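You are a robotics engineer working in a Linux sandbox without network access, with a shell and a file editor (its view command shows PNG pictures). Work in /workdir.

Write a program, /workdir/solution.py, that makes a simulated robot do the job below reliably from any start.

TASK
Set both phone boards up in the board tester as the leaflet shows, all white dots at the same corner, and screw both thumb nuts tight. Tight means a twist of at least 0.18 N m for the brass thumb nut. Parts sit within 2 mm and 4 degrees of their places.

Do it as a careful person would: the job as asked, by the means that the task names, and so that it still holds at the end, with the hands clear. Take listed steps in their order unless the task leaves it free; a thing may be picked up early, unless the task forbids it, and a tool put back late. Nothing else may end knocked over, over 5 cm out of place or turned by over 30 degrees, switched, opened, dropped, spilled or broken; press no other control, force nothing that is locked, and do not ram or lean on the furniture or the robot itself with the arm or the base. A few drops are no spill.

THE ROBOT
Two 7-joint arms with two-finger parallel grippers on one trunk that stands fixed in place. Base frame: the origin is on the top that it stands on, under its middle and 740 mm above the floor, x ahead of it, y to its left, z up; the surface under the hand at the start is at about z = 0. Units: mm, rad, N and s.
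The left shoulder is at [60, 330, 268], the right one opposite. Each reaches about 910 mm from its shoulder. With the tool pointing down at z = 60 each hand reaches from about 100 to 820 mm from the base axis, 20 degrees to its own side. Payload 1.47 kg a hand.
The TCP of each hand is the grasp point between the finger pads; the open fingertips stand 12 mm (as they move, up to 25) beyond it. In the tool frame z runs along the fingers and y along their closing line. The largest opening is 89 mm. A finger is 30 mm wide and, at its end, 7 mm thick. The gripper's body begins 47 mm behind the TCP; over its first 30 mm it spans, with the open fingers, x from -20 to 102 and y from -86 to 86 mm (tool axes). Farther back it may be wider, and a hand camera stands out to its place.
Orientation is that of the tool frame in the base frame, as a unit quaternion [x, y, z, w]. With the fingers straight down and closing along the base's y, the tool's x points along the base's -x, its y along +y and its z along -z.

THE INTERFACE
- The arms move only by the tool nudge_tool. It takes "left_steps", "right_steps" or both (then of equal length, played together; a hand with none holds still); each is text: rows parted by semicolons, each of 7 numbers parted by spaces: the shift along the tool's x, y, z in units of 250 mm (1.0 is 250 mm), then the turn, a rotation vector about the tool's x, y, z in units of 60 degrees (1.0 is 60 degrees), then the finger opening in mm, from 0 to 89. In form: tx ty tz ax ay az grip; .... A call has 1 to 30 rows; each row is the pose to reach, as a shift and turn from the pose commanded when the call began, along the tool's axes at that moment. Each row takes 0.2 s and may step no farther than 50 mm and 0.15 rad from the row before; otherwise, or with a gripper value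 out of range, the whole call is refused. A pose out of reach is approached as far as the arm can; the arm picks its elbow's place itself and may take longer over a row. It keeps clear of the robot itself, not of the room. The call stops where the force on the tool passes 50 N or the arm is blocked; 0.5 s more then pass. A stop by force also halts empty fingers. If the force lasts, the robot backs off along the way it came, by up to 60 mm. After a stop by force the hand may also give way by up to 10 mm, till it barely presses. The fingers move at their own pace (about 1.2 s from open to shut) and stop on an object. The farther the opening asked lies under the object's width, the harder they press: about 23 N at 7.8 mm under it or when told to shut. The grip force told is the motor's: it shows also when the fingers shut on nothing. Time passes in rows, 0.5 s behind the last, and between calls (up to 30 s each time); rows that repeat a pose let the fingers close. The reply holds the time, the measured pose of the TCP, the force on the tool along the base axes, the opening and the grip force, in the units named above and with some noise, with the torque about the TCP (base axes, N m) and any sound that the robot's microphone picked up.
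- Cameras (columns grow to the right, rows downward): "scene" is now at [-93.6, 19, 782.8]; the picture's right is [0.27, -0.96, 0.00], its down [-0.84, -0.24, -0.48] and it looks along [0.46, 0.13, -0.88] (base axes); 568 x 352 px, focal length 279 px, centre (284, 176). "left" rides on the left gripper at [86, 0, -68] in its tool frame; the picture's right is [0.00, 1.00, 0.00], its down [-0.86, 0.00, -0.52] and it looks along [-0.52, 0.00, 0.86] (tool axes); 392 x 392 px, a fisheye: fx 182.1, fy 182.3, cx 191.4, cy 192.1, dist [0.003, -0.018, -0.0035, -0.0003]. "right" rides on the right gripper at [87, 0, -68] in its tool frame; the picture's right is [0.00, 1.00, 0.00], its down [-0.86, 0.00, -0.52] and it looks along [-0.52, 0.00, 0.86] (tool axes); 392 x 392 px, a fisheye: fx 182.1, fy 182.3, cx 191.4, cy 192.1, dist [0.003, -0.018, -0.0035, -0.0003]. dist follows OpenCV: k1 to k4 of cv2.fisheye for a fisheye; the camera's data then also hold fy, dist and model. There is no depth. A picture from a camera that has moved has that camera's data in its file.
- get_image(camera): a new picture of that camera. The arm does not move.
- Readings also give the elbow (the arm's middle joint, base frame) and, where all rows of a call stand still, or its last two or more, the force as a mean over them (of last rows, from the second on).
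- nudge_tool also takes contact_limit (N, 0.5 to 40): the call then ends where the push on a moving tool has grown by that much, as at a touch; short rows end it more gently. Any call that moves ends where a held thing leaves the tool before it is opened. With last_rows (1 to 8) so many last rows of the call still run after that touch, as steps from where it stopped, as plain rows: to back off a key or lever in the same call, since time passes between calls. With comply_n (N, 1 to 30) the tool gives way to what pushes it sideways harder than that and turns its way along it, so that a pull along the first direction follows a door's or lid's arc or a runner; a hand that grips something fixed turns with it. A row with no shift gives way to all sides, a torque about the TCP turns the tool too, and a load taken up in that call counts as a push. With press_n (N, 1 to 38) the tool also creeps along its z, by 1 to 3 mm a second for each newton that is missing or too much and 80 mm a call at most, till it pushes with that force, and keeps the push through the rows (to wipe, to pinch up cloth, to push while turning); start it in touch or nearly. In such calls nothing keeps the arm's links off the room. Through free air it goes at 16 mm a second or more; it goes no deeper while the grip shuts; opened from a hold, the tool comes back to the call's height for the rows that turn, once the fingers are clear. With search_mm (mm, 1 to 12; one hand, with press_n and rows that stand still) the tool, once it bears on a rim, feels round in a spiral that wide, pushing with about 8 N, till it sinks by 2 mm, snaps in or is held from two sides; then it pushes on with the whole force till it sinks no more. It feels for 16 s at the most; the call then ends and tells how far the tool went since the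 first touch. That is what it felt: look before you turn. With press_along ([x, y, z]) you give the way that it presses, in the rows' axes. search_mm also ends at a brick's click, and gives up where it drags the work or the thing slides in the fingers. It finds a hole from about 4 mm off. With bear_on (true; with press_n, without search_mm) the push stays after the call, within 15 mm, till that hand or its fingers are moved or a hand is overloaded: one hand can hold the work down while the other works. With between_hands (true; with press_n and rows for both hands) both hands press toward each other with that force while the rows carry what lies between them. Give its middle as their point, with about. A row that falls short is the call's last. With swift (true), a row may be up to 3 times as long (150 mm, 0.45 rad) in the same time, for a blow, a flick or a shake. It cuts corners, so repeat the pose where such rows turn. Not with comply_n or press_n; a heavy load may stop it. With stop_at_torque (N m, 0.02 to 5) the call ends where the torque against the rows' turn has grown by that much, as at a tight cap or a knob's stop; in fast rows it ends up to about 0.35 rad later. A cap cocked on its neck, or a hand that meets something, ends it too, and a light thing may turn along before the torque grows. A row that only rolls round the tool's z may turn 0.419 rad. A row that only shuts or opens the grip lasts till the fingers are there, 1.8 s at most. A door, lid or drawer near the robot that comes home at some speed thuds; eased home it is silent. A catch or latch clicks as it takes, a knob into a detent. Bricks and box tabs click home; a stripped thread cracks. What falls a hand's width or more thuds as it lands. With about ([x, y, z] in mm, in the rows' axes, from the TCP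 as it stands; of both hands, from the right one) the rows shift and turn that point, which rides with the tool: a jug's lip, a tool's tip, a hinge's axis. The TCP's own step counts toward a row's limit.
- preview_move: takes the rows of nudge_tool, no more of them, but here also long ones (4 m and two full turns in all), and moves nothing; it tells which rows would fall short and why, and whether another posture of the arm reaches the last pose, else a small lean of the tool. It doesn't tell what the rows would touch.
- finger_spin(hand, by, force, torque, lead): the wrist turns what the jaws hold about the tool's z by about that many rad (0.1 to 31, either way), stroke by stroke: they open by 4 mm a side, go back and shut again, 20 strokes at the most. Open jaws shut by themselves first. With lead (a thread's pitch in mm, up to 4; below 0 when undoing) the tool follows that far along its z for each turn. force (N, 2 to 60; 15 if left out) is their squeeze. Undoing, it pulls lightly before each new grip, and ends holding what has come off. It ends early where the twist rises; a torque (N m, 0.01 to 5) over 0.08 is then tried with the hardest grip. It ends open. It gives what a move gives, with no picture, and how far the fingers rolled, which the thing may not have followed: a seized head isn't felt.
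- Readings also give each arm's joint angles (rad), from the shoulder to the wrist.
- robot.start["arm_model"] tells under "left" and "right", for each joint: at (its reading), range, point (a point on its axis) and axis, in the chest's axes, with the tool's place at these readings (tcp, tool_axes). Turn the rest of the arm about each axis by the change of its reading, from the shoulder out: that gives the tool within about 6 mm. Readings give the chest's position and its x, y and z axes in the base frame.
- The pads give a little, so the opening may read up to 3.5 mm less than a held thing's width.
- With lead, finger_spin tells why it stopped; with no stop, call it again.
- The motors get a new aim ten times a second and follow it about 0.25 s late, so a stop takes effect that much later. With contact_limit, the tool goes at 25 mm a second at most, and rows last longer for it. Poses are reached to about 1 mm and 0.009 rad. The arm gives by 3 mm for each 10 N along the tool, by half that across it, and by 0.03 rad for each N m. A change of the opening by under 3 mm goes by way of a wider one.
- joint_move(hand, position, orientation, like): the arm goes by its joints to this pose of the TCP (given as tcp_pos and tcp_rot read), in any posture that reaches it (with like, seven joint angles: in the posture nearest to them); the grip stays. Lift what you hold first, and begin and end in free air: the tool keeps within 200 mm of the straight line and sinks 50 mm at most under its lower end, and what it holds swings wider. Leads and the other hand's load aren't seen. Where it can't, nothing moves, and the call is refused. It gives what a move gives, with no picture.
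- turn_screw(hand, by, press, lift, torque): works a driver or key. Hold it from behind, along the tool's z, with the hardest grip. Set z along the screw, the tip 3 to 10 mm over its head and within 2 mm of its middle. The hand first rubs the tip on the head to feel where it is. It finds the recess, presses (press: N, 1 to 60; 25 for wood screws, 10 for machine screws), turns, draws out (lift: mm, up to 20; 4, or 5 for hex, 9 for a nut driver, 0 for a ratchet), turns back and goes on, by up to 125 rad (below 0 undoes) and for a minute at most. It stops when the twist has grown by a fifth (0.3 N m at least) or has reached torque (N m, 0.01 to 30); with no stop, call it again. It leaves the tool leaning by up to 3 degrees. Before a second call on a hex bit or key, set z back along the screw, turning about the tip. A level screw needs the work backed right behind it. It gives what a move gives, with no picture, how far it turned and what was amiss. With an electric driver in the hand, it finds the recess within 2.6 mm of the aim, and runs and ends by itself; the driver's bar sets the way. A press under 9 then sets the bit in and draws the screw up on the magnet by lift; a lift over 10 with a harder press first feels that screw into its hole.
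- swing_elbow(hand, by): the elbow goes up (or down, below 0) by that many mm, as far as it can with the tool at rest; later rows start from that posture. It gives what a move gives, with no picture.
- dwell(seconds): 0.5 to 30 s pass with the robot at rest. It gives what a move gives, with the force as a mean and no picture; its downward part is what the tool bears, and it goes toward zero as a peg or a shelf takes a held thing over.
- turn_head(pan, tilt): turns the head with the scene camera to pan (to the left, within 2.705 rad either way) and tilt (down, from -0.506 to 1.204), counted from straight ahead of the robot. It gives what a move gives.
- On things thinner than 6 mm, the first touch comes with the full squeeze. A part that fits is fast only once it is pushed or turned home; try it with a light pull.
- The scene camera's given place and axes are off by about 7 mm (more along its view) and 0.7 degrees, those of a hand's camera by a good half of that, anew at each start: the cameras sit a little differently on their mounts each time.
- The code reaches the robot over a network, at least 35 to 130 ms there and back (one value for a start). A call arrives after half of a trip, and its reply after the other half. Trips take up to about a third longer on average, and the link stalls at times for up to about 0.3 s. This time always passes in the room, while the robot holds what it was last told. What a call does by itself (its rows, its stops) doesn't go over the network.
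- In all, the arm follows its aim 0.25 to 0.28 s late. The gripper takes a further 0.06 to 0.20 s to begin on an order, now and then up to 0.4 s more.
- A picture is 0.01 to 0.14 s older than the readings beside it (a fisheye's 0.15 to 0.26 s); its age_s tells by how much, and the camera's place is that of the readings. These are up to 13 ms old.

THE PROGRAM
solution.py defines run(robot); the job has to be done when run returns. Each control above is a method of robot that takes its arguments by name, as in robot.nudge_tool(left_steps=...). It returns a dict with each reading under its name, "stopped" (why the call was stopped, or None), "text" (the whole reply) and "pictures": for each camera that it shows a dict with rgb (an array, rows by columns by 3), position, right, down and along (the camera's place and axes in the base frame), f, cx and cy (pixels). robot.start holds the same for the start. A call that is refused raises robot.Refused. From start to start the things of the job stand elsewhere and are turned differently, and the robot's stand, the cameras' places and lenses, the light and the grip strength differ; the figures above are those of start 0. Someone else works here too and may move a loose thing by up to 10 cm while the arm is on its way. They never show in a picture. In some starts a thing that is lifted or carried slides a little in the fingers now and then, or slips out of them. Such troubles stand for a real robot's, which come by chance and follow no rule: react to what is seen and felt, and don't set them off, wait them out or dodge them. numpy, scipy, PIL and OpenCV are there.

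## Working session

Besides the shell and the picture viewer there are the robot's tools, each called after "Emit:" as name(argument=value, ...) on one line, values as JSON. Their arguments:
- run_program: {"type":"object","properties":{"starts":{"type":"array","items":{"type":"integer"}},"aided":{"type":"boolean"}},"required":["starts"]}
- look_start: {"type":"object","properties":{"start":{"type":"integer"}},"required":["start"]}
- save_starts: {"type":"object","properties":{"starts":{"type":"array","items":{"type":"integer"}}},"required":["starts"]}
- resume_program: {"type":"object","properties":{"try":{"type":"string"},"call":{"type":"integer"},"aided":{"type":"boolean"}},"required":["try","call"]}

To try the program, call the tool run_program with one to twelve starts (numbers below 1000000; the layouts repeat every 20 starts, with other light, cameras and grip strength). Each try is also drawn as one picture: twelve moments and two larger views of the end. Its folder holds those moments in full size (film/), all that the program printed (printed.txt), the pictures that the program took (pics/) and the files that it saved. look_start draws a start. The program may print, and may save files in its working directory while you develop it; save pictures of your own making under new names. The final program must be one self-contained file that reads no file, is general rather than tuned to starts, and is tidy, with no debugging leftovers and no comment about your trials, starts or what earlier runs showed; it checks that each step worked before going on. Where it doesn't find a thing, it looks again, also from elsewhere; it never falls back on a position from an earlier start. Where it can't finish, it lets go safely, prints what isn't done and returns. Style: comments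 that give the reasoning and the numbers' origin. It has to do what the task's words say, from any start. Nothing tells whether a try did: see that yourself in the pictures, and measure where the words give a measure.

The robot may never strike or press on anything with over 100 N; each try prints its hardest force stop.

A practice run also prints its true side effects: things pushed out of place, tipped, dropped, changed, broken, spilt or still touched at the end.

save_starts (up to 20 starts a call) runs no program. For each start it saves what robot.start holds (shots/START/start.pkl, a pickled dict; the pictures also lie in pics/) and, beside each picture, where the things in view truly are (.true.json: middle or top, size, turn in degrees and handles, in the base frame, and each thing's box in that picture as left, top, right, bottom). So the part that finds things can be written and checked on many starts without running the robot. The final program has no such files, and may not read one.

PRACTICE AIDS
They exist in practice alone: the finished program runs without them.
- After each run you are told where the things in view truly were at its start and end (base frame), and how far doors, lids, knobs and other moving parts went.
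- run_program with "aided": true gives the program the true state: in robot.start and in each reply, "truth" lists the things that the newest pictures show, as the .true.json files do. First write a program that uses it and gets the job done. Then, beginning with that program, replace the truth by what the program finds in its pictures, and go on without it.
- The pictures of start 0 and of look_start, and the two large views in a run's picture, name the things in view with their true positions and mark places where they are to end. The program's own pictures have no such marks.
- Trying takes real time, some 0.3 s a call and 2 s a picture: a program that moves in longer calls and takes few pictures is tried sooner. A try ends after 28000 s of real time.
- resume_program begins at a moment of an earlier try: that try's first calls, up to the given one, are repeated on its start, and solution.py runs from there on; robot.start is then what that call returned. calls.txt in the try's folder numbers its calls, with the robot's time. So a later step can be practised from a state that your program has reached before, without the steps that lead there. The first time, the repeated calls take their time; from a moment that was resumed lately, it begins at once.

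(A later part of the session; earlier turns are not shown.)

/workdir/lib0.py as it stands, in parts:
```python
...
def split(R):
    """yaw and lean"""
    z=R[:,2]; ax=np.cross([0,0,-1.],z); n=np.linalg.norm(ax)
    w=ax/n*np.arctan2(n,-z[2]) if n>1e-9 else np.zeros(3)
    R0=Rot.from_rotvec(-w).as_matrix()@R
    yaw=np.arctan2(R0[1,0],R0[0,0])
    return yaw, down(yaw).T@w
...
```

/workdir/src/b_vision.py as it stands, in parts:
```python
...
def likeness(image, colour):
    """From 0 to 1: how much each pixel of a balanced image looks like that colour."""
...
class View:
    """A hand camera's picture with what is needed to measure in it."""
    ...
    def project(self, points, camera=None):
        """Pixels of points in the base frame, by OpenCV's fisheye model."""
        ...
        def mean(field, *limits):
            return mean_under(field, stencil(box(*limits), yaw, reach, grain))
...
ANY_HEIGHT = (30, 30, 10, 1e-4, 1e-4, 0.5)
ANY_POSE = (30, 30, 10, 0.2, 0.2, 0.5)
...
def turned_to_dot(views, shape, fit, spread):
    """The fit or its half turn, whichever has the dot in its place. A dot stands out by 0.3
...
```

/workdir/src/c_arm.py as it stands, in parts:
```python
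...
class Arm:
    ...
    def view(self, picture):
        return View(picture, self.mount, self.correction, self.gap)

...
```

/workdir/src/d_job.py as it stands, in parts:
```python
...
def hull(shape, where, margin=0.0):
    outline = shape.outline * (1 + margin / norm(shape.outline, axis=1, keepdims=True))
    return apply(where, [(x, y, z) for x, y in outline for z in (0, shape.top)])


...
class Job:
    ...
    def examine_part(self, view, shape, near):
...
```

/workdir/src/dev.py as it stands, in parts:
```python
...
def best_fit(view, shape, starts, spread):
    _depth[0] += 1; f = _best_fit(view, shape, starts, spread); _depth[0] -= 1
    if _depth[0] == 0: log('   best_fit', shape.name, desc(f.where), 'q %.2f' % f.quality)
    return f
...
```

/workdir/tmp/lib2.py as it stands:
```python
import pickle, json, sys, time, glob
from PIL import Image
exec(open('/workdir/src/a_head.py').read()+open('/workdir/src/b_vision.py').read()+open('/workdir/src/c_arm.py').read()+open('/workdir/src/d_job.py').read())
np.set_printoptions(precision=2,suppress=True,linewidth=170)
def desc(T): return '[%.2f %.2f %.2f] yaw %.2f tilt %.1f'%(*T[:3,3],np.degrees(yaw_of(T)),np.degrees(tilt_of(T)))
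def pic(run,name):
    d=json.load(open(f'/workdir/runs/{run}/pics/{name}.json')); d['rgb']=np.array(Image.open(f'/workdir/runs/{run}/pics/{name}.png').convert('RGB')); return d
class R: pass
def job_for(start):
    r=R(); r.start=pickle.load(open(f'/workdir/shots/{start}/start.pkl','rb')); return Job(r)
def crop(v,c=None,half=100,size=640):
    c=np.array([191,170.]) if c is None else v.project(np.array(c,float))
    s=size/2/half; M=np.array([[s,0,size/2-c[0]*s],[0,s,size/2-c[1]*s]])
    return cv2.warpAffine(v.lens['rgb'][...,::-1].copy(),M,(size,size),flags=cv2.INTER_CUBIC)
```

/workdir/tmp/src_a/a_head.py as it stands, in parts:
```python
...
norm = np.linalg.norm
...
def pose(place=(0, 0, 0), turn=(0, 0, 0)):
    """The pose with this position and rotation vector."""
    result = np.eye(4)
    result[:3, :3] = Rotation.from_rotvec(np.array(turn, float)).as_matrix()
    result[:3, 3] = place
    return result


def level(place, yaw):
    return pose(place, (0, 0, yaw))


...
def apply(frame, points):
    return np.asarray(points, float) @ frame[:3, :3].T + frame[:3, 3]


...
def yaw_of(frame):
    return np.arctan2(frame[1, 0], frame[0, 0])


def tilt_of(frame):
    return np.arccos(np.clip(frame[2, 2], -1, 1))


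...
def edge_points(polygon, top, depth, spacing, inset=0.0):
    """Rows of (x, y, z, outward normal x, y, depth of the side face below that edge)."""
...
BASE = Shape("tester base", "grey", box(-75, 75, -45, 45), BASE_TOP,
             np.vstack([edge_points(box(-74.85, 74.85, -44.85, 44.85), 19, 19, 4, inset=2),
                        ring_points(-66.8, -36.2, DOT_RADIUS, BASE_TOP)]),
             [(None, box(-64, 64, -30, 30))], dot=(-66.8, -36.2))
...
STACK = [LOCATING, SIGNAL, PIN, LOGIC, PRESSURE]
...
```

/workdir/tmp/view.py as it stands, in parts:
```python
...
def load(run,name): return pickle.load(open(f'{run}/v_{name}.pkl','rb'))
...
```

```bash
cd /workdir; awk '$1>=68 && $1<=107' runs/039_start201/printed.txt | grep -v "preview\|grip " | cut -c1-200 | head -50; echo ...;  awk '$1>=250 && $1<=400' runs/039_start201/printed.txt | grep -v "preview\|grip \|spot" | cut -c1-170 | head -90
```

```text
  68.8 LET GO on purpose ('locating plate', 0) [300.5 98.7 101.4] yaw -81.1 lean [0.2 0. ] tester [306.00 62.65 -0.00] yaw -81.00 tilt 0.0
  70.0 SETBACK let go on purpose
  70.0 >> recover
  74.8 #72 look 8 left [295.8 131.4 99.7] yaw -81.1 lean [ 0.1 -0. ] j7 -43 elbow z 561 
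  74.8    spot locating plate ['0.52 [320.7  74.7]', '0.35 [332.7 172.7]', '0.12 [390.7 -15.3]', '0.10 [196.7 226.7]']
  74.8    measure locating plate [319.15 77.48 -0.03] yaw 106.02 tilt 0.0 q 0.00 n 0 TRUE [319.0, 79.0] yaw -80.0 tilt 24 z [20.0, 76.0] 
  74.8    measure locating plate [324.74 193.13 -29.55] yaw 11.00 tilt 0.0 q 0.00 n 0 TRUE [319.0, 79.0] yaw -80.0 tilt 24 z [20.0, 76.0] 
  74.8    spot locating plate ['0.60 [326.7  82.7]', '0.15 [318.7 180.7]', '0.13 [420.7 212.7]', '0.10 [372.7 -13.3]']
  74.8    measure locating plate [327.01 82.95 23.10] yaw 92.41 tilt 0.0 q 0.00 n 0 TRUE [319.0, 79.0] yaw -80.0 tilt 24 z [20.0, 76.0] 
  74.8    spot locating plate ['0.71 [318.7  98.7]', '0.15 [340.7   2.7]', '0.14 [220.7 -13.3]', '0.11 [386.7 174.7]']
  74.8    measure locating plate [315.31 98.27 39.07] yaw -77.44 tilt 2.2 q 0.47 n 56 TRUE [319.0, 79.0] yaw -80.0 tilt 24 z [20.0, 76.0] 
  74.8    spot locating plate ['0.53 [320.7  76.7]', '0.29 [298.7 172.7]', '0.13 [388.7 -15.3]', '0.10 [198.7 224.7]']
  74.8    measure locating plate(u) [317.97 79.12 1.01] yaw 103.02 tilt 26.4 q 0.66 n 49 TRUE [319.0, 79.0] yaw -80.0 tilt 24 z [20.0, 76.0] 
  79.8 #79 look 9 left [302.8 113.0 99.3] yaw -75.2 lean [24.9  7.1] j7 -7 elbow z 549 
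  79.8    spot locating plate ['0.54 [325.97  75.12]', '0.41 [331.97 173.12]', '0.11 [203.97  -2.88]']
  79.8    measure locating plate [323.31 80.82 2.19] yaw 101.49 tilt 0.0 q 0.00 n 0 TRUE [319.0, 79.0] yaw -80.0 tilt 24 z [20.0, 76.0] 
  79.8    measure locating plate [332.10 201.41 -22.33] yaw -19.19 tilt 26.7 q 0.40 n 43 TRUE [319.0, 79.0] yaw -80.0 tilt 24 z [20.0, 76.0] 
  79.8    spot locating plate ['0.61 [323.97  77.12]', '0.25 [331.97 175.12]', '0.10 [265.97 -34.88]']
  79.8    measure locating plate [327.04 79.44 10.64] yaw 100.37 tilt 0.0 q 0.00 n 0 TRUE [319.0, 79.0] yaw -80.0 tilt 24 z [20.0, 76.0] 
  79.8    measure locating plate [332.77 178.62 13.10] yaw 36.14 tilt 0.0 q 0.00 n 0 TRUE [319.0, 79.0] yaw -80.0 tilt 24 z [20.0, 76.0] 
  79.8    spot locating plate ['0.71 [321.97  81.12]', '0.14 [327.97 179.12]', '0.10 [287.97 -34.88]']
  79.8    measure locating plate [325.27 82.56 30.67] yaw 89.51 tilt 0.0 q 0.00 n 0 TRUE [319.0, 79.0] yaw -80.0 tilt 24 z [20.0, 76.0] 
  79.8    spot locating plate ['0.56 [325.97  75.12]', '0.39 [335.97 173.12]', '0.12 [203.97  -2.88]']
  79.8    measure locating plate(u) [321.64 81.29 5.73] yaw 98.81 tilt 4.2 q 0.50 n 52 TRUE [319.0, 79.0] yaw -80.0 tilt 24 z [20.0, 76.0] 
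  79.8    measure locating plate(u) [341.05 179.28 -1.87] yaw 8.40 tilt 7.0 q 0.53 n 39 TRUE [319.0, 79.0] yaw -80.0 tilt 24 z [20.0, 76.0] 
  79.8    spot locating plate ['0.63 [323.97  79.12]', '0.21 [331.97 177.12]', '0.10 [269.97 -34.88]']
  79.8    measure locating plate(u) [321.22 75.69 26.50] yaw 97.84 tilt 15.1 q 0.48 n 44 TRUE [319.0, 79.0] yaw -80.0 tilt 24 z [20.0, 76.0] 
  79.8    spot locating plate ['0.73 [319.97  81.12]', '0.13 [325.97 179.12]', '0.10 [293.97 -34.88]']
  79.8    measure locating plate(u) [321.32 77.94 36.73] yaw 100.77 tilt 27.3 q 0.62 n 65 TRUE [319.0, 79.0] yaw -80.0 tilt 24 z [20.0, 76.0] 
  86.6 #86 look 10 left [313.6 102.0 100.1] yaw -82.2 lean [ 13.8 -23.5] j7 -10 elbow z 562 
  86.6    spot locating plate ['0.75 [321.32  75.94]', '0.38 [321.32 181.94]']
  86.6    measure locating plate [319.99 75.21 38.25] yaw 102.21 tilt 0.0 q 0.00 n 0 TRUE [319.0, 79.0] yaw -80.0 tilt 24 z [20.0, 76.0] 
  86.6    measure locating plate [317.88 170.45 40.66] yaw 21.50 tilt 0.0 q 0.00 n 0 TRUE [319.0, 79.0] yaw -80.0 tilt 24 z [20.0, 76.0] 
  86.6    spot locating plate ['0.58 [327.32  75.94]', '0.42 [311.32 187.94]', '0.11 [215.32 165.94]']
  86.6    measure locating plate [328.42 76.75 21.96] yaw 90.67 tilt 0.0 q 0.00 n 0 TRUE [319.0, 79.0] yaw -80.0 tilt 24 z [20.0, 76.0] 
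  86.6    measure locating plate [308.54 199.50 12.91] yaw -6.44 tilt 0.0 q 0.00 n 0 TRUE [319.0, 79.0] yaw -80.0 tilt 24 z [20.0, 76.0] 
  86.6    spot locating plate ['0.50 [319.32  75.94]', '0.45 [319.32 189.94]']
  86.6    measure locating plate [317.72 78.23 10.15] yaw 102.28 tilt 0.0 q 0.00 n 0 TRUE [319.0, 79.0] yaw -80.0 tilt 24 z [20.0, 76.0] 
  86.6    measure locating plate [322.84 206.21 -13.83] yaw 10.52 tilt 0.0 q 0.00 n 0 TRUE [319.0, 79.0] yaw -80.0 tilt 24 z [20.0, 76.0] 
  86.6    spot locating plate ['0.76 [323.32  71.94]', '0.39 [285.32 167.94]']
  86.6    measure locating plate(u) [321.92 71.13 35.50] yaw 100.82 tilt 26.1 q 0.63 n 66 TRUE [319.0, 79.0] yaw -80.0 tilt 24 z [20.0, 76.0] 
  86.6 >> second_look  locating plate  
  91.7 #92 look 11 left [326.7 24.6 99.2] yaw -81.7 lean [ 11.1 -23.5] j7 -3 elbow z 542 
  91.7    measure locating plate(u) [321.95 70.91 35.89] yaw 100.81 tilt 27.1 q 0.64 n 125 TRUE [319.0, 79.0] yaw -80.0 tilt 24 z [20.0, 76.0] 
  91.7 >> take locating plate   12.0
  99.0 #98   approach in 5 calls miss [-0.02 -0.66  3.95] rot [-0.19  0.19 -0.05]
 100.1 #99   feel from [-0.02 -0.66 20.9 ] TOUCH miss [-0.22 -0.86 21.1 ] rot [-0.19  0.19 -0.05] z 52.6 F [-0.7, 0.9, 2.8] gap 61.9
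 100.1 SETBACK the fingers met something on the way to the locating plate
 100.1 >> recover
 106.3 #110 look 12 left [314.6 92.5 102.1] yaw -81.6 lean [ 11.4 -23.6] j7 -11 elbow z 560 
...
 250.2 #260 look 33 left [319.0 104.7 98.7] yaw -81.7 lean [ -1.6 -21.8] j7 -26 elbow z 558 
 250.2    measure locating plate [322.43 74.60 37.02] yaw 103.56 tilt 0.0 q 0.00 n 0 TRUE [323.0, 76.0] yaw -83.0 tilt 22 z [20.0, 75.0] 
 250.2    measure locating plate [301.39 151.18 43.71] yaw 5.92 tilt 0.0 q 0.00 n 0 TRUE [323.0, 76.0] yaw -83.0 tilt 22 z [20.0, 75.0] 
 250.2    measure locating plate [318.66 78.34 25.23] yaw 103.43 tilt 0.0 q 0.00 n 0 TRUE [323.0, 76.0] yaw -83.0 tilt 22 z [20.0, 75.0] 
 250.2    measure locating plate [290.44 192.90 15.28] yaw 4.43 tilt 0.0 q 0.00 n 0 TRUE [323.0, 76.0] yaw -83.0 tilt 22 z [20.0, 75.0] 
 250.2    measure locating plate [317.25 74.24 7.37] yaw 106.43 tilt 0.0 q 0.00 n 0 TRUE [323.0, 76.0] yaw -83.0 tilt 22 z [20.0, 75.0] 
 250.2    measure locating plate [293.85 199.91 0.67] yaw 0.73 tilt 0.0 q 0.00 n 0 TRUE [323.0, 76.0] yaw -83.0 tilt 22 z [20.0, 75.0] 
 250.2    measure locating plate(u) [323.45 71.12 39.59] yaw 101.90 tilt 23.9 q 0.58 n 43 TRUE [323.0, 76.0] yaw -83.0 tilt 22 z [20.0, 75.0] 
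 250.2    measure locating plate(u) [305.54 168.26 32.37] yaw 11.29 tilt 8.8 q 0.39 n 41 TRUE [323.0, 76.0] yaw -83.0 tilt 22 z [20.0, 75.0] 
 250.2    measure locating plate(u) [318.93 79.22 25.49] yaw 101.60 tilt 9.0 q 0.57 n 59 TRUE [323.0, 76.0] yaw -83.0 tilt 22 z [20.0, 75.0] 
 250.2    measure locating plate(u) [289.12 189.55 19.48] yaw 5.37 tilt 9.1 q 0.49 n 51 TRUE [323.0, 76.0] yaw -83.0 tilt 22 z [20.0, 75.0] 
 250.2    measure locating plate(u) [316.18 71.32 6.60] yaw 105.91 tilt 18.6 q 0.45 n 28 TRUE [323.0, 76.0] yaw -83.0 tilt 22 z [20.0, 75.0] 
 250.2    measure locating plate(u) [318.06 204.04 0.65] yaw 15.68 tilt 11.9 q 0.48 n 50 TRUE [323.0, 76.0] yaw -83.0 tilt 22 z [20.0, 75.0] 
 250.2 SETBACK the locating plate is not where it was seen
 250.2 >> recover
 258.3 #270 look 34 left [320.2 105.0 101.3] yaw -81.7 lean [ -1.6 -22.4] j7 -26 elbow z 559 
 258.3    measure locating plate [322.98 70.79 36.06] yaw 103.58 tilt 0.0 q 0.00 n 0 TRUE [323.0, 76.0] yaw -83.0 tilt 22 z [20.0, 75.0] 
 258.3    measure locating plate [302.31 155.29 41.32] yaw 3.30 tilt 0.0 q 0.00 n 0 TRUE [323.0, 76.0] yaw -83.0 tilt 22 z [20.0, 75.0] 
 258.3    measure locating plate [318.51 78.28 25.43] yaw 103.59 tilt 0.0 q 0.00 n 0 TRUE [323.0, 76.0] yaw -83.0 tilt 22 z [20.0, 75.0] 
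 258.3    measure locating plate [289.65 191.59 15.50] yaw 4.57 tilt 0.0 q 0.00 n 0 TRUE [323.0, 76.0] yaw -83.0 tilt 22 z [20.0, 75.0] 
 258.3    measure locating plate [313.42 79.72 6.56] yaw 103.71 tilt 0.0 q 0.00 n 0 TRUE [323.0, 76.0] yaw -83.0 tilt 22 z [20.0, 75.0] 
 258.3    measure locating plate [294.13 216.38 -11.46] yaw 3.16 tilt 0.0 q 0.00 n 0 TRUE [323.0, 76.0] yaw -83.0 tilt 22 z [20.0, 75.0] 
 258.3    measure locating plate(u) [322.80 71.67 39.94] yaw 102.55 tilt 26.2 q 0.51 n 38 TRUE [323.0, 76.0] yaw -83.0 tilt 22 z [20.0, 75.0] 
 258.3    measure locating plate(u) [300.23 153.90 38.97] yaw 2.49 tilt 0.0 q 0.38 n 40 TRUE [323.0, 76.0] yaw -83.0 tilt 22 z [20.0, 75.0] 
 258.3    measure locating plate(u) [318.77 79.09 25.48] yaw 101.77 tilt 9.0 q 0.56 n 58 TRUE [323.0, 76.0] yaw -83.0 tilt 22 z [20.0, 75.0] 
 258.3    measure locating plate(u) [288.50 189.67 18.41] yaw 5.25 tilt 8.6 q 0.53 n 55 TRUE [323.0, 76.0] yaw -83.0 tilt 22 z [20.0, 75.0] 
 258.3    measure locating plate(u) [314.95 81.49 11.58] yaw 99.08 tilt 18.2 q 0.56 n 58 TRUE [323.0, 76.0] yaw -83.0 tilt 22 z [20.0, 75.0] 
 258.3    measure locating plate(u) [326.22 176.37 8.20] yaw 12.33 tilt 8.5 q 0.30 n 22 TRUE [323.0, 76.0] yaw -83.0 tilt 22 z [20.0, 75.0] 
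 258.3 SETBACK the locating plate is not where it was seen
 271.6 #279 look 35 left [330.5 43.9 101.8] yaw 95.8 lean [ 0.4 -0.1] j7 141 elbow z 564 
 271.6    measure locating plate [325.97 78.20 17.03] yaw 98.88 tilt 0.0 q 0.00 n 0 TRUE [323.0, 76.0] yaw -83.0 tilt 22 z [20.0, 75.0] 
 271.6    measure locating plate [312.67 65.31 5.37] yaw 105.83 tilt 0.0 q 0.00 n 0 TRUE [323.0, 76.0] yaw -83.0 tilt 22 z [20.0, 75.0] 
 271.6    measure locating plate [323.14 77.36 45.63] yaw -81.02 tilt 19.6 q 0.61 n 65 TRUE [323.0, 76.0] yaw -83.0 tilt 22 z [20.0, 75.0] 
 275.6 #287 look 36 left [330.2 39.4 99.2] yaw 99.2 lean [ 0.4 19.5] j7 160 elbow z 547 
 275.6    measure locating plate [322.54 78.13 44.53] yaw -81.87 tilt 21.9 q 0.84 n 101 TRUE [323.0, 76.0] yaw -83.0 tilt 22 z [20.0, 75.0] 
 275.6 >> second_look  locating plate  
 277.9 #294 look 37 left [327.7 51.5 99.2] yaw 98.5 lean [ 1.1 22.2] j7 159 elbow z 549 
 277.9    measure locating plate [322.61 78.04 44.59] yaw -81.86 tilt 21.9 q 0.81 n 184 TRUE [323.0, 76.0] yaw -83.0 tilt 22 z [20.0, 75.0] 
 277.9 >> sits locating plate
 286.6 #301 look 38 left [301.8 97.1 101.7] yaw -80.6 lean [-0.   0.1] j7 -34 elbow z 565 
 286.6    fit_edges tester base [306.48 62.90 0.68] yaw -81.12 tilt 0.0 q 0.60 n 74 TRUE [305.0, 63.0] yaw -82.0 tilt 0 z [0.0, 58.0] 
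 286.6    measure tester base [306.57 62.91 0.86] yaw -81.10 tilt 0.0 q 0.60 n 74 TRUE [305.0, 63.0] yaw -82.0 tilt 0 z [0.0, 58.0] 
 286.6 SETBACK the tester is not where it was seen
 286.6 >> recover
 294.9 #309 look 39 left [273.2 54.7 200.2] yaw 55.6 lean [-0. 10.] j7 112 elbow z 560 
 294.9    measure tester base [306.09 61.68 -2.37] yaw -81.16 tilt 0.0 q 0.69 n 85 TRUE [305.0, 63.0] yaw -82.0 tilt 0 z [0.0, 58.0] 
 302.1 #318 look 40 left [320.7 102.3 99.6] yaw -81.2 lean [ -1.  -22.3] j7 -25 elbow z 558 
 302.1    measure locating plate [324.97 76.10 33.94] yaw 96.39 tilt 0.0 q 0.00 n 0 TRUE [323.0, 76.0] yaw -83.0 tilt 22 z [20.0, 75.0] 
 302.1    measure locating plate [302.31 162.05 37.10] yaw 4.04 tilt 0.0 q 0.00 n 0 TRUE [323.0, 76.0] yaw -83.0 tilt 22 z [20.0, 75.0] 
 302.1    measure locating plate [318.41 78.18 25.86] yaw 103.86 tilt 0.0 q 0.00 n 0 TRUE [323.0, 76.0] yaw -83.0 tilt 22 z [20.0, 75.0] 
 302.1    measure locating plate [290.32 207.65 6.39] yaw 4.34 tilt 0.0 q 0.00 n 0 TRUE [323.0, 76.0] yaw -83.0 tilt 22 z [20.0, 75.0] 
 302.1    measure locating plate [314.22 75.54 7.12] yaw 103.97 tilt 0.0 q 0.00 n 0 TRUE [323.0, 76.0] yaw -83.0 tilt 22 z [20.0, 75.0] 
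 302.1    measure locating plate [292.13 194.01 0.19] yaw 2.17 tilt 0.0 q 0.00 n 0 TRUE [323.0, 76.0] yaw -83.0 tilt 22 z [20.0, 75.0] 
 302.1    measure locating plate(u) [324.39 66.22 47.70] yaw 103.60 tilt 33.2 q 0.51 n 38 TRUE [323.0, 76.0] yaw -83.0 tilt 22 z [20.0, 75.0] 
 302.1    measure locating plate(u) [304.46 155.86 39.45] yaw -3.60 tilt 0.0 q 0.35 n 36 TRUE [323.0, 76.0] yaw -83.0 tilt 22 z [20.0, 75.0] 
 302.1    measure locating plate(u) [319.24 77.93 26.83] yaw 103.10 tilt 5.0 q 0.51 n 47 TRUE [323.0, 76.0] yaw -83.0 tilt 22 z [20.0, 75.0] 
 302.1    measure locating plate(u) [290.55 207.94 2.20] yaw 1.76 tilt 2.6 q 0.41 n 43 TRUE [323.0, 76.0] yaw -83.0 tilt 22 z [20.0, 75.0] 
 302.1    measure locating plate(u) [314.58 79.36 12.81] yaw 98.67 tilt 22.8 q 0.46 n 48 TRUE [323.0, 76.0] yaw -83.0 tilt 22 z [20.0, 75.0] 
 302.1    measure locating plate(u) [318.71 198.66 2.38] yaw 15.34 tilt 8.4 q 0.38 n 39 TRUE [323.0, 76.0] yaw -83.0 tilt 22 z [20.0, 75.0] 
 302.1 SETBACK the locating plate is not where it was seen
 315.2 #327 look 41 left [327.7 44.2 100.5] yaw 95.9 lean [ 0.1 -0.2] j7 142 elbow z 567 
 315.2    measure locating plate [327.55 79.30 19.58] yaw 93.04 tilt 0.0 q 0.00 n 0 TRUE [323.0, 76.0] yaw -83.0 tilt 22 z [20.0, 75.0] 
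 315.2    measure locating plate [312.39 62.31 -0.66] yaw 105.11 tilt 0.0 q 0.00 n 0 TRUE [323.0, 76.0] yaw -83.0 tilt 22 z [20.0, 75.0] 
 315.2    measure locating plate [322.30 78.55 44.16] yaw -81.94 tilt 22.3 q 0.96 n 103 TRUE [323.0, 76.0] yaw -83.0 tilt 22 z [20.0, 75.0] 
 319.4 #335 look 42 left [328.9 40.9 100.3] yaw 98.3 lean [ 1.3 22.2] j7 157 elbow z 545 
 319.4    measure locating plate [322.61 78.14 44.58] yaw -81.91 tilt 22.0 q 0.81 n 97 TRUE [323.0, 76.0] yaw -83.0 tilt 22 z [20.0, 75.0] 
 319.4 >> second_look  locating plate  
 321.8 #342 look 43 left [324.1 71.6 98.9] yaw 98.4 lean [ 1.3 22.2] j7 156 elbow z 554 
 321.8    measure locating plate [322.77 78.00 44.84] yaw -81.87 tilt 22.2 q 0.86 n 196 TRUE [323.0, 76.0] yaw -83.0 tilt 22 z [20.0, 75.0] 
 321.8 >> sits locating plate
 330.2 #349 look 44 left [301.1 97.5 100.5] yaw -80.9 lean [0.1 0. ] j7 -30 elbow z 562 
 330.2    fit_edges tester base [306.64 62.75 0.59] yaw -81.11 tilt 0.0 q 0.66 n 82 TRUE [305.0, 63.0] yaw -82.0 tilt 0 z [0.0, 58.0] 
 330.2    measure tester base [307.47 63.41 3.55] yaw -81.06 tilt 0.0 q 0.62 n 77 TRUE [305.0, 63.0] yaw -82.0 tilt 0 z [0.0, 58.0] 
 330.2    fit_edges tester base [307.40 63.35 3.29] yaw -81.04 tilt 0.0 q 0.60 n 75 TRUE [305.0, 63.0] yaw -82.0 tilt 0 z [0.0, 58.0] 
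 330.2 OFF locating plate [0.41 -1.18 0.11] yaw -1.19 tilt 0.0 q 0.10 dot 0.00 TRUE [323.0, 76.0] yaw -83.0 tilt 22 z [20.0, 75.0]
 330.2    fit_edges locating plate [306.30 62.77 23.41] yaw -82.23 tilt 0.0 q 0.10 n 12 TRUE [323.0, 76.0] yaw -83.0 tilt 22 z [20.0, 75.0] 
 330.2 << sits False
 333.5 #357 look 45 left [320.4 103.3 99.8] yaw -81.8 lean [ -1.1 -22.3] j7 -27 elbow z 558 
 333.5    measure locating plate [322.52 73.16 36.54] yaw 103.63 tilt 0.0 q 0.00 n 0 TRUE [323.0, 76.0] yaw -83.0 tilt 22 z [20.0, 75.0] 
 333.5    measure locating plate [302.80 156.47 41.28] yaw 4.86 tilt 0.0 q 0.00 n 0 TRUE [323.0, 76.0] yaw -83.0 tilt 22 z [20.0, 75.0] 
 333.5    measure locating plate [318.33 78.64 25.07] yaw 103.61 tilt 0.0 q 0.00 n 0 TRUE [323.0, 76.0] yaw -83.0 tilt 22 z [20.0, 75.0] 
 333.5    measure locating plate [291.52 209.73 5.30] yaw 5.64 tilt 0.0 q 0.00 n 0 TRUE [323.0, 76.0] yaw -83.0 tilt 22 z [20.0, 75.0] 
 333.5    measure locating plate [313.80 79.49 7.71] yaw 103.63 tilt 0.0 q 0.00 n 0 TRUE [323.0, 76.0] yaw -83.0 tilt 22 z [20.0, 75.0] 
 333.5    measure locating plate [291.27 182.69 11.25] yaw 1.66 tilt 0.0 q 0.00 n 0 TRUE [323.0, 76.0] yaw -83.0 tilt 22 z [20.0, 75.0] 
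 333.5    measure locating plate(u) [323.38 70.89 44.08] yaw 103.15 tilt 29.2 q 0.56 n 35 TRUE [323.0, 76.0] yaw -83.0 tilt 22 z [20.0, 75.0] 
 333.5    measure locating plate(u) [302.38 162.89 33.47] yaw 3.71 tilt 6.6 q 0.43 n 45 TRUE [323.0, 76.0] yaw -83.0 tilt 22 z [20.0, 75.0] 
 333.5    measure locating plate(u) [318.46 79.90 24.89] yaw 101.54 tilt 9.8 q 0.55 n 57 TRUE [323.0, 76.0] yaw -83.0 tilt 22 z [20.0, 75.0] 
 333.5    measure locating plate(u) [288.28 186.98 20.83] yaw 4.90 tilt 7.4 q 0.52 n 54 TRUE [323.0, 76.0] yaw -83.0 tilt 22 z [20.0, 75.0] 
 333.5    measure locating plate(u) [310.10 87.06 9.64] yaw 104.78 tilt 33.0 q 0.48 n 30 TRUE [323.0, 76.0] yaw -83.0 tilt 22 z [20.0, 75.0] 
 333.5    measure locating plate(u) [317.72 204.61 1.14] yaw 15.11 tilt 12.3 q 0.48 n 50 TRUE [323.0, 76.0] yaw -83.0 tilt 22 z [20.0, 75.0] 
```

```bash
cd /workdir; cat > tmp/lean_data.py <<'EOF'
exec(open('/workdir/tmp/lib2.py').read())
import collections
cases=[]; count=collections.Counter()
for f in sorted(glob.glob('runs/*/v_*.pkl')):
    try: d=pickle.load(open(f,'rb'))
    except Exception: continue
    if not isinstance(d,dict) or 'truth' not in d or not d['truth'] or 'mount' not in d or np.allclose(d['correction'],np.eye(4)) or d['gap']<80: continue
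    cam=np.array(d['pic']['position'])
    for t in d['truth']:
        sh=[s for s in STACK if s.name==t['name']]
        if not sh or 'tilt' not in t: continue
        tilt=t['tilt']
        if 4<tilt<176 and norm(cam[:2]-t['centre'][:2])<75 and cam[2]<215:
            key=(f.split('/')[1],t['name'],tuple(np.round(np.array(t['centre'][:2])/6)))
            count[key]+=1
            if count[key]<=5: cases.append((f,t))
print(len(cases),len(count))
for k,v in count.items(): print(k[:2],v,[ (t['tilt'],t['foot_top_z']) for f,t in cases if k[0] in f and t['name']==k[1]][0])
pickle.dump(cases,open('tmp/lean_cases.pkl','wb'))
EOF
python3 tmp/lean_data.py
```

```text
84 31
('012_start0', 'logic board') 1 (22, [35.0, 61.0])
('012_start0', 'logic board') 3 (22, [35.0, 61.0])
('012_start0', 'logic board') 7 (22, [35.0, 61.0])
('016_start17', 'pressure plate') 5 (15, [9.0, 28.0])
('016_start17', 'pressure plate') 1 (15, [9.0, 28.0])
('016_start17', 'pressure plate') 4 (15, [9.0, 28.0])
('016_start17', 'pressure plate') 1 (15, [9.0, 28.0])
('016_start17', 'pressure plate') 1 (15, [9.0, 28.0])
('016_start17', 'pressure plate') 3 (15, [9.0, 28.0])
('016_start17', 'pressure plate') 3 (15, [9.0, 28.0])
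('016_start17', 'pressure plate') 2 (15, [9.0, 28.0])
('016_start7', 'logic board') 1 (7, [35.0, 43.0])
('020_start37', 'pressure plate') 1 (6, [36.0, 56.0])
('022_start29', 'signal board') 1 (7, [26.0, 32.0])
('022_start36', 'pressure plate') 4 (165, [0.0, 18.0])
('025_start40', 'logic board') 46 (7, [35.0, 42.0])
('025_start57', 'signal board') 1 (6, [26.0, 34.0])
('027_start40', 'logic board') 1 (8, [35.0, 42.0])
('027_start41', 'logic board') 1 (8, [35.0, 42.0])
('027_start48', 'signal board') 1 (7, [26.0, 32.0])
('027_start48', 'logic board') 1 (7, [35.0, 42.0])
('027_start49', 'logic board') 1 (7, [35.0, 42.0])
('039_start200', 'locating plate') 2 (15, [0.0, 38.0])
('039_start200', 'pressure plate') 66 (7, [30.0, 54.0])
('039_start201', 'locating plate') 7 (24, [20.0, 76.0])
('039_start201', 'locating plate') 14 (24, [20.0, 76.0])
('039_start201', 'pin plate') 8 (5, [27.0, 47.0])
('039_start201', 'logic board') 7 (5, [36.0, 44.0])
('039_start201', 'pressure plate') 4 (12, [21.0, 56.0])
('039_start203', 'signal board') 2 (20, [0.0, 25.0])
('039_start203', 'pin plate') 4 (142, [-2.0, 32.0])
```

```bash
cd /workdir; cat > tmp/lean_eval.py <<'EOF'
exec(open('/workdir/tmp/lib2.py').read())
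if len(sys.argv)>1: exec(open(sys.argv[1]).read())
cases=pickle.load(open('tmp/lean_cases.pkl','rb'))
job=Job.__new__(Job); job.started=set(); job.allowed=lambda p: np.ones(p.shape[:-1],bool); job.last_seen={}
ok=bad=none=0; t0=time.time()
for f,t in cases:
    d=pickle.load(open(f,'rb')); v=View(d['pic'],d['mount'],d['correction'],d['gap'])
    shape=[s for s in STACK if s.name==t['name']][0]
    near=level((*t['centre'][:2],t['foot_top_z'][0]),0)
    try: face,where=job.examine_part(v,shape,near)
    except Setback: face=None
    if face is None: none+=1; print('NONE',f,t['name'],t['tilt']); continue
    c=hull(face,where); mid=c.mean(0); tilt=np.degrees(tilt_of(where)); tilt=tilt if face is shape else 180-tilt
    e=norm(mid[:2]-t['centre'][:2]); ez=mid[2]-np.mean(t['foot_top_z'])
    good=e<5 and abs(tilt-t['tilt'])<9 and abs(ez)<8
    ok+=good; bad+=not good
    if not good: print('BAD ',f,t['name'],t['tilt'],'got tilt %.0f e %.1f ez %.1f'%(tilt,e,ez))
print('ok',ok,'bad',bad,'none',none,'%.0f s'%(time.time()-t0))
EOF
python3 tmp/lean_eval.py
```

```text
BAD  runs/012_start0/v_020.pkl logic board 26 got tilt 27 e 5.3 ez -3.4
BAD  runs/012_start0/v_021.pkl logic board 26 got tilt 27 e 5.1 ez -2.8
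BAD  runs/012_start0/v_022.pkl logic board 26 got tilt 25 e 5.5 ez -2.5
BAD  runs/012_start0/v_023.pkl logic board 26 got tilt 27 e 5.3 ez -3.3
BAD  runs/012_start0/v_027.pkl logic board 23 got tilt 0 e 8.1 ez -3.1
BAD  runs/012_start0/v_028.pkl logic board 23 got tilt 25 e 5.2 ez -1.5
BAD  runs/016_start7/v_019.pkl logic board 7 got tilt 4 e 6.9 ez -0.6
BAD  runs/022_start29/v_013.pkl signal board 7 got tilt 0 e 5.6 ez -0.5
BAD  runs/025_start40/v_023.pkl logic board 7 got tilt 7 e 6.3 ez 0.0
BAD  runs/025_start40/v_024.pkl logic board 7 got tilt 7 e 7.0 ez -1.2
BAD  runs/025_start40/v_025.pkl logic board 7 got tilt 7 e 7.3 ez -0.9
BAD  runs/025_start40/v_026.pkl logic board 7 got tilt 9 e 7.1 ez -0.7
BAD  runs/025_start40/v_028.pkl logic board 7 got tilt 7 e 7.3 ez -1.0
BAD  runs/025_start57/v_012.pkl signal board 6 got tilt 0 e 6.6 ez -2.3
BAD  runs/027_start40/v_023.pkl logic board 8 got tilt 7 e 7.0 ez -0.5
BAD  runs/027_start41/v_023.pkl logic board 8 got tilt 10 e 6.5 ez 0.0
BAD  runs/027_start48/v_012.pkl signal board 7 got tilt 6 e 6.9 ez 0.3
BAD  runs/027_start48/v_022.pkl logic board 7 got tilt 7 e 7.1 ez -0.6
BAD  runs/027_start49/v_023.pkl logic board 7 got tilt 4 e 8.9 ez 3.2
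BAD  runs/039_start201/v_008.pkl locating plate 24 got tilt 164 e 10.9 ez -26.4
BAD  runs/039_start201/v_009.pkl locating plate 24 got tilt 159 e 5.1 ez -43.4
BAD  runs/039_start201/v_017.pkl locating plate 24 got tilt 159 e 1.3 ez -0.6
BAD  runs/039_start201/v_020.pkl locating plate 24 got tilt 167 e 5.9 ez -41.9
BAD  runs/039_start201/v_021.pkl locating plate 24 got tilt 153 e 5.4 ez -11.8
BAD  runs/039_start201/v_031.pkl locating plate 22 got tilt 168 e 6.2 ez -25.4
NONE runs/039_start201/v_032.pkl locating plate 22
BAD  runs/039_start201/v_035.pkl locating plate 22 got tilt 158 e 1.8 ez -1.8
NONE runs/039_start201/v_090.pkl pin plate 5
NONE runs/039_start201/v_090.pkl logic board 5
NONE runs/039_start201/v_091.pkl pin plate 5
NONE runs/039_start201/v_091.pkl logic board 5
NONE runs/039_start201/v_092.pkl pin plate 5
BAD  runs/039_start201/v_092.pkl logic board 5 got tilt 175 e 20.1 ez -24.4
NONE runs/039_start201/v_093.pkl pin plate 5
NONE runs/039_start201/v_093.pkl logic board 5
NONE runs/039_start201/v_094.pkl pin plate 5
NONE runs/039_start201/v_094.pkl logic board 5
BAD  runs/039_start203/v_018.pkl signal board 20 got tilt 22 e 5.9 ez -1.1
BAD  runs/039_start203/v_019.pkl signal board 20 got tilt 4 e 7.1 ez -5.7
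BAD  runs/039_start203/v_030.pkl pin plate 142 got tilt 156 e 14.8 ez 5.5
BAD  runs/039_start203/v_031.pkl pin plate 142 got tilt 15 e 3.4 ez -7.3
ok 43 bad 31 none 10 76 s
```

```bash
cd /workdir; sed -i 's/c=hull(face,where); mid=c.mean(0);/mid=apply(where,(0,0,face.top\/2));/' tmp/lean_eval.py; sed -i "s/^cases=pickle.load(open('tmp\/lean_cases.pkl','rb'))/cases=[(f,t) for f,t in pickle.load(open('tmp\/lean_cases.pkl','rb')) if not ('039_start201' in f and t['tilt']==5) and not ('025_start40' in f and f[-6:-4]>'24')]/" tmp/lean_eval.py
cat > tmp/lean1.py <<'EOF'
from scipy.ndimage import gaussian_filter
def silhouette_poses(view, shape, rough):
    colours = {shape.colour} | {colour for colour, _ in shape.patches if colour}
    other = 1 - likeness(view.image, "mat")
    own = np.max([likeness(view.image, name) for name in colours], axis=0) * other
    own = gaussian_filter(np.where(view.free, own, 0.5), 2.5)
    rim = edge_points(shape.outline, shape.top, 0, shape.width / 6)
    offsets = np.array([-6, -2, 2, 6]) * shape.width / 44
    points = np.vstack([rim[:, :3] + np.c_[rim[:, 3:5], 0 * rim[:, 0]] * k for k in offsets])
    wanted = np.repeat(offsets < 0, len(rim))
    def misfit(x):
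        pixels = view.project(apply(rough @ pose(x[:3], x[3:]), points))
        return map_coordinates(own, pixels.T[::-1], order=1, mode="nearest") - wanted
    results = [least_squares(misfit, (0, 0, 0, x, y, 0), x_scale=(3, 3, 6, .2, .1, .05), max_nfev=25, diff_step=None)
               for x in (-0.3, 0.3) for y in (-0.3, 0.3)]
    return [rough @ pose(r.x[:3], r.x[3:]) for r in results]

def measure(views, shape, rough):
    starts = [level(apply(rough, (x, 0, 0)), yaw_of(rough)) for x in (0, -3, 3)]
    flat = turned_to_dot(views, shape, best_fit(views, shape, starts, ANY_HEIGHT), ANY_HEIGHT)
    if flat.quality > 0.93 or shape is BASE:
        return flat
    starts = [flat.where @ pose(turn=(x, y, 0)) for x in (-0.25, 0, 0.25) for y in (-0.2, 0, 0.2)]
    starts += silhouette_poses(views[0], shape, rough)
    leaning = best_fit(views, shape, [rough, *starts], ANY_POSE)
    leaning = turned_to_dot(views, shape, leaning, ANY_POSE)
    return leaning if leaning.quality > flat.quality + 0.05 else flat
EOF
(python3 tmp/lean_eval.py > tmp/l0.txt &  python3 tmp/lean_eval.py tmp/lean1.py > tmp/l1.txt; wait); cat tmp/l0.txt; echo; cat tmp/l1.txt
```

```text
BAD  runs/012_start0/v_027.pkl logic board 23 got tilt 0 e 2.5 ez -3.1
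BAD  runs/039_start201/v_008.pkl locating plate 24 got tilt 164 e 10.9 ez -26.4
BAD  runs/039_start201/v_009.pkl locating plate 24 got tilt 159 e 5.1 ez -43.4
BAD  runs/039_start201/v_017.pkl locating plate 24 got tilt 159 e 1.3 ez -0.6
BAD  runs/039_start201/v_020.pkl locating plate 24 got tilt 167 e 5.9 ez -41.9
BAD  runs/039_start201/v_021.pkl locating plate 24 got tilt 153 e 5.4 ez -11.8
BAD  runs/039_start201/v_031.pkl locating plate 22 got tilt 168 e 6.2 ez -25.4
NONE runs/039_start201/v_032.pkl locating plate 22
BAD  runs/039_start201/v_035.pkl locating plate 22 got tilt 158 e 1.8 ez -1.8
BAD  runs/039_start203/v_019.pkl signal board 20 got tilt 4 e 0.8 ez -6.0
BAD  runs/039_start203/v_030.pkl pin plate 142 got tilt 156 e 14.8 ez 5.5
BAD  runs/039_start203/v_031.pkl pin plate 142 got tilt 15 e 3.4 ez -7.3
ok 59 bad 11 none 1 58 s

BAD  runs/039_start203/v_019.pkl signal board 20 got tilt 8 e 0.7 ez -3.0
BAD  runs/039_start203/v_031.pkl pin plate 142 got tilt 15 e 3.4 ez -7.3
ok 69 bad 2 none 0 52 s
```

```bash
cd /workdir; sed 's/^    starts = \[flat.where @ pose.*$/    starts = [flat.where]/' tmp/lean1.py > tmp/lean2.py; sed 's/for x in (-0.3, 0.3) for y/for x in (-0.6, 0, 0.6) for y/' tmp/lean2.py > tmp/lean3.py; (python3 tmp/lean_eval.py tmp/lean2.py > tmp/l0.txt &  python3 tmp/lean_eval.py tmp/lean3.py > tmp/l1.txt; wait); cat tmp/l0.txt; echo; cat tmp/l1.txt; awk '$1>=221 && $1<=284' runs/039_start203/printed.txt | grep -v "preview\|grip \|spot" | cut -c1-170 | head -40; python3 - <<'EOF'
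exec(open('/workdir/tmp/lib2.py').read())
ims=[]
for f in ('039_start203/v_019','039_start203/v_030','039_start203/v_031','039_start201/v_008'):
    d=pickle.load(open(f'runs/{f}.pkl','rb')); v=View(d['pic'],d['mount'],d['correction'],d['gap']); ims.append(crop(v,None,130,400))
cv2.imwrite('tmp/o.png',np.hstack(ims))
EOF
```

```text
BAD  runs/039_start203/v_019.pkl signal board 20 got tilt 8 e 0.7 ez -3.0
NONE runs/039_start203/v_031.pkl pin plate 142
ok 69 bad 1 none 1 38 s

BAD  runs/039_start203/v_019.pkl signal board 20 got tilt 0 e 0.5 ez -8.8
NONE runs/039_start203/v_031.pkl pin plate 142
ok 69 bad 1 none 1 42 s
 221.9 SETBACK let go on purpose
 221.9 >> recover
 226.4 #261 look 26 left [345.3 142.3 100.8] yaw -156.1 lean [ 0.1 -0.2] j7 -121 elbow z 562 
 226.4    measure pin plate [334.65 189.18 -1.33] yaw 16.73 tilt 0.0 q 0.00 n 0 TRUE [331.0, 184.0] yaw -171.0 tilt 142 z [-2.0, 32.0] 
 226.4    measure pin plate [332.83 177.53 18.94] yaw 17.88 tilt 0.0 q 0.00 n 0 TRUE [331.0, 184.0] yaw -171.0 tilt 142 z [-2.0, 32.0] 
 226.4    measure pin plate [331.01 174.17 35.93] yaw 21.67 tilt 0.0 q 0.00 n 0 TRUE [331.0, 184.0] yaw -171.0 tilt 142 z [-2.0, 32.0] 
 226.4    measure pin plate(u) [330.73 181.88 20.26] yaw 22.22 tilt 39.1 q 0.38 n 26 TRUE [331.0, 184.0] yaw -171.0 tilt 142 z [-2.0, 32.0] 
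 226.4    measure pin plate(u) [332.18 172.62 24.29] yaw 13.50 tilt 34.1 q 0.69 n 72 TRUE [331.0, 184.0] yaw -171.0 tilt 142 z [-2.0, 32.0] 
 236.8 #269 look 27 left [297.6 172.7 99.9] yaw 15.7 lean [-33.   -9.2] j7 -10 elbow z 551 
 236.8    measure pin plate [330.73 187.57 21.54] yaw 8.98 tilt 0.0 q 0.00 n 0 TRUE [331.0, 184.0] yaw -171.0 tilt 142 z [-2.0, 32.0] 
 236.8    measure pin plate [332.50 188.60 34.34] yaw 22.02 tilt 0.0 q 0.00 n 0 TRUE [331.0, 184.0] yaw -171.0 tilt 142 z [-2.0, 32.0] 
 236.8    measure pin plate [330.63 187.77 20.71] yaw 10.10 tilt 0.0 q 0.00 n 0 TRUE [331.0, 184.0] yaw -171.0 tilt 142 z [-2.0, 32.0] 
 236.8    measure pin plate(u) [332.14 180.96 12.33] yaw 9.01 tilt 38.4 q 0.99 n 79 TRUE [331.0, 184.0] yaw -171.0 tilt 142 z [-2.0, 32.0] 
 236.8 >> second_look  pin plate  
 240.8 #275 look 28 left [372.2 198.3 99.9] yaw 9.2 lean [-38.4   0.5] j7 -35 elbow z 562 
 240.8    measure pin plate(u) [332.08 181.18 12.35] yaw 9.02 tilt 39.3 q 0.97 n 144 TRUE [331.0, 184.0] yaw -171.0 tilt 142 z [-2.0, 32.0] 
 244.8 #283 look 29 left [213.4 83.9 100.1] yaw 19.4 lean [0.1 0.2] j7 58 elbow z 544 
 244.8    measure signal board [267.37 103.32 26.20] yaw -160.54 tilt 0.0 q 1.00 n 103 TRUE [267.0, 104.0] yaw -160.0 tilt 0 z [26.0, 29.0] 
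 244.8 >> second_look  signal board  
 247.3 #290 look 30 left [267.2 101.9 100.3] yaw 19.4 lean [-0.4 -0.4] j7 51 elbow z 554 
 247.3    measure signal board [267.42 103.36 27.04] yaw -160.47 tilt 0.0 q 0.99 n 169 TRUE [267.0, 104.0] yaw -160.0 tilt 0 z [26.0, 29.0] 
 247.3 >> sits signal board
 249.7 #296 look 31 left [232.0 90.6 100.2] yaw 19.9 lean [0.  0.2] j7 56 elbow z 548 
 249.7    fit_edges tester base [266.99 103.65 0.42] yaw -159.93 tilt 0.0 q 0.91 n 113 TRUE [267.0, 104.0] yaw -160.0 tilt 0 z [0.0, 58.0] 
 249.7    fit_edges locating plate [267.17 103.62 20.42] yaw -160.30 tilt 0.0 q 0.93 n 111 TRUE [267.0, 104.0] yaw -160.0 tilt 0 z [20.0, 29.0] 
 249.7 OFF signal board [0.12 0.10 0.00] yaw -0.19 tilt 0.0 q 0.99  TRUE [267.0, 104.0] yaw -160.0 tilt 0 z [26.0, 29.0]
 249.7    fit_edges signal board [267.09 103.48 26.42] yaw -160.49 tilt 0.0 q 0.99 n 92 TRUE [267.0, 104.0] yaw -160.0 tilt 0 z [26.0, 29.0] 
 249.7 >> press_home signal board  
 255.6 #301   approach in 3 calls miss [-0.29  0.42 -0.44] rot [-0.21 -0.15 -0.17]
 257.8 #302   feel from [-0.29  0.42 11.56] TOUCH miss [0.91 0.02 3.06] rot [-0.21 -0.15 -0.17] z 53.6 F [0.4, -0.5, 0.3] gap 3.2
 261.2 << press_home True
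 261.2 << sits True
 264.9 #312 look 32 left [294.0 184.8 100.1] yaw 9.0 lean [-38.7   0.5] j7 -32 elbow z 542 
 264.9    measure pin plate [331.40 184.63 15.32] yaw 11.84 tilt 0.0 q 0.00 n 0 TRUE [331.0, 184.0] yaw -171.0 tilt 142 z [-2.0, 32.0] 
 264.9    measure pin plate [330.38 189.98 26.24] yaw 8.96 tilt 0.0 q 0.00 n 0 TRUE [331.0, 184.0] yaw -171.0 tilt 142 z [-2.0, 32.0] 
 264.9    measure pin plate [333.83 189.16 36.88] yaw 18.15 tilt 0.0 q 0.00 n 0 TRUE [331.0, 184.0] yaw -171.0 tilt 142 z [-2.0, 32.0] 
 264.9    measure pin plate(u) [332.02 181.09 12.30] yaw 9.05 tilt 38.9 q 0.99 n 79 TRUE [331.0, 184.0] yaw -171.0 tilt 142 z [-2.0, 32.0] 
 264.9 >> second_look  pin plate  
 268.8 #318 look 33 left [351.8 194.9 99.5] yaw 9.0 lean [-38.7   0.5] j7 -38 elbow z 563 
 268.8    measure pin plate(u) [332.05 181.06 11.68] yaw 8.92 tilt 38.5 q 0.99 n 146 TRUE [331.0, 184.0] yaw -171.0 tilt 142 z [-2.0, 32.0] 
```

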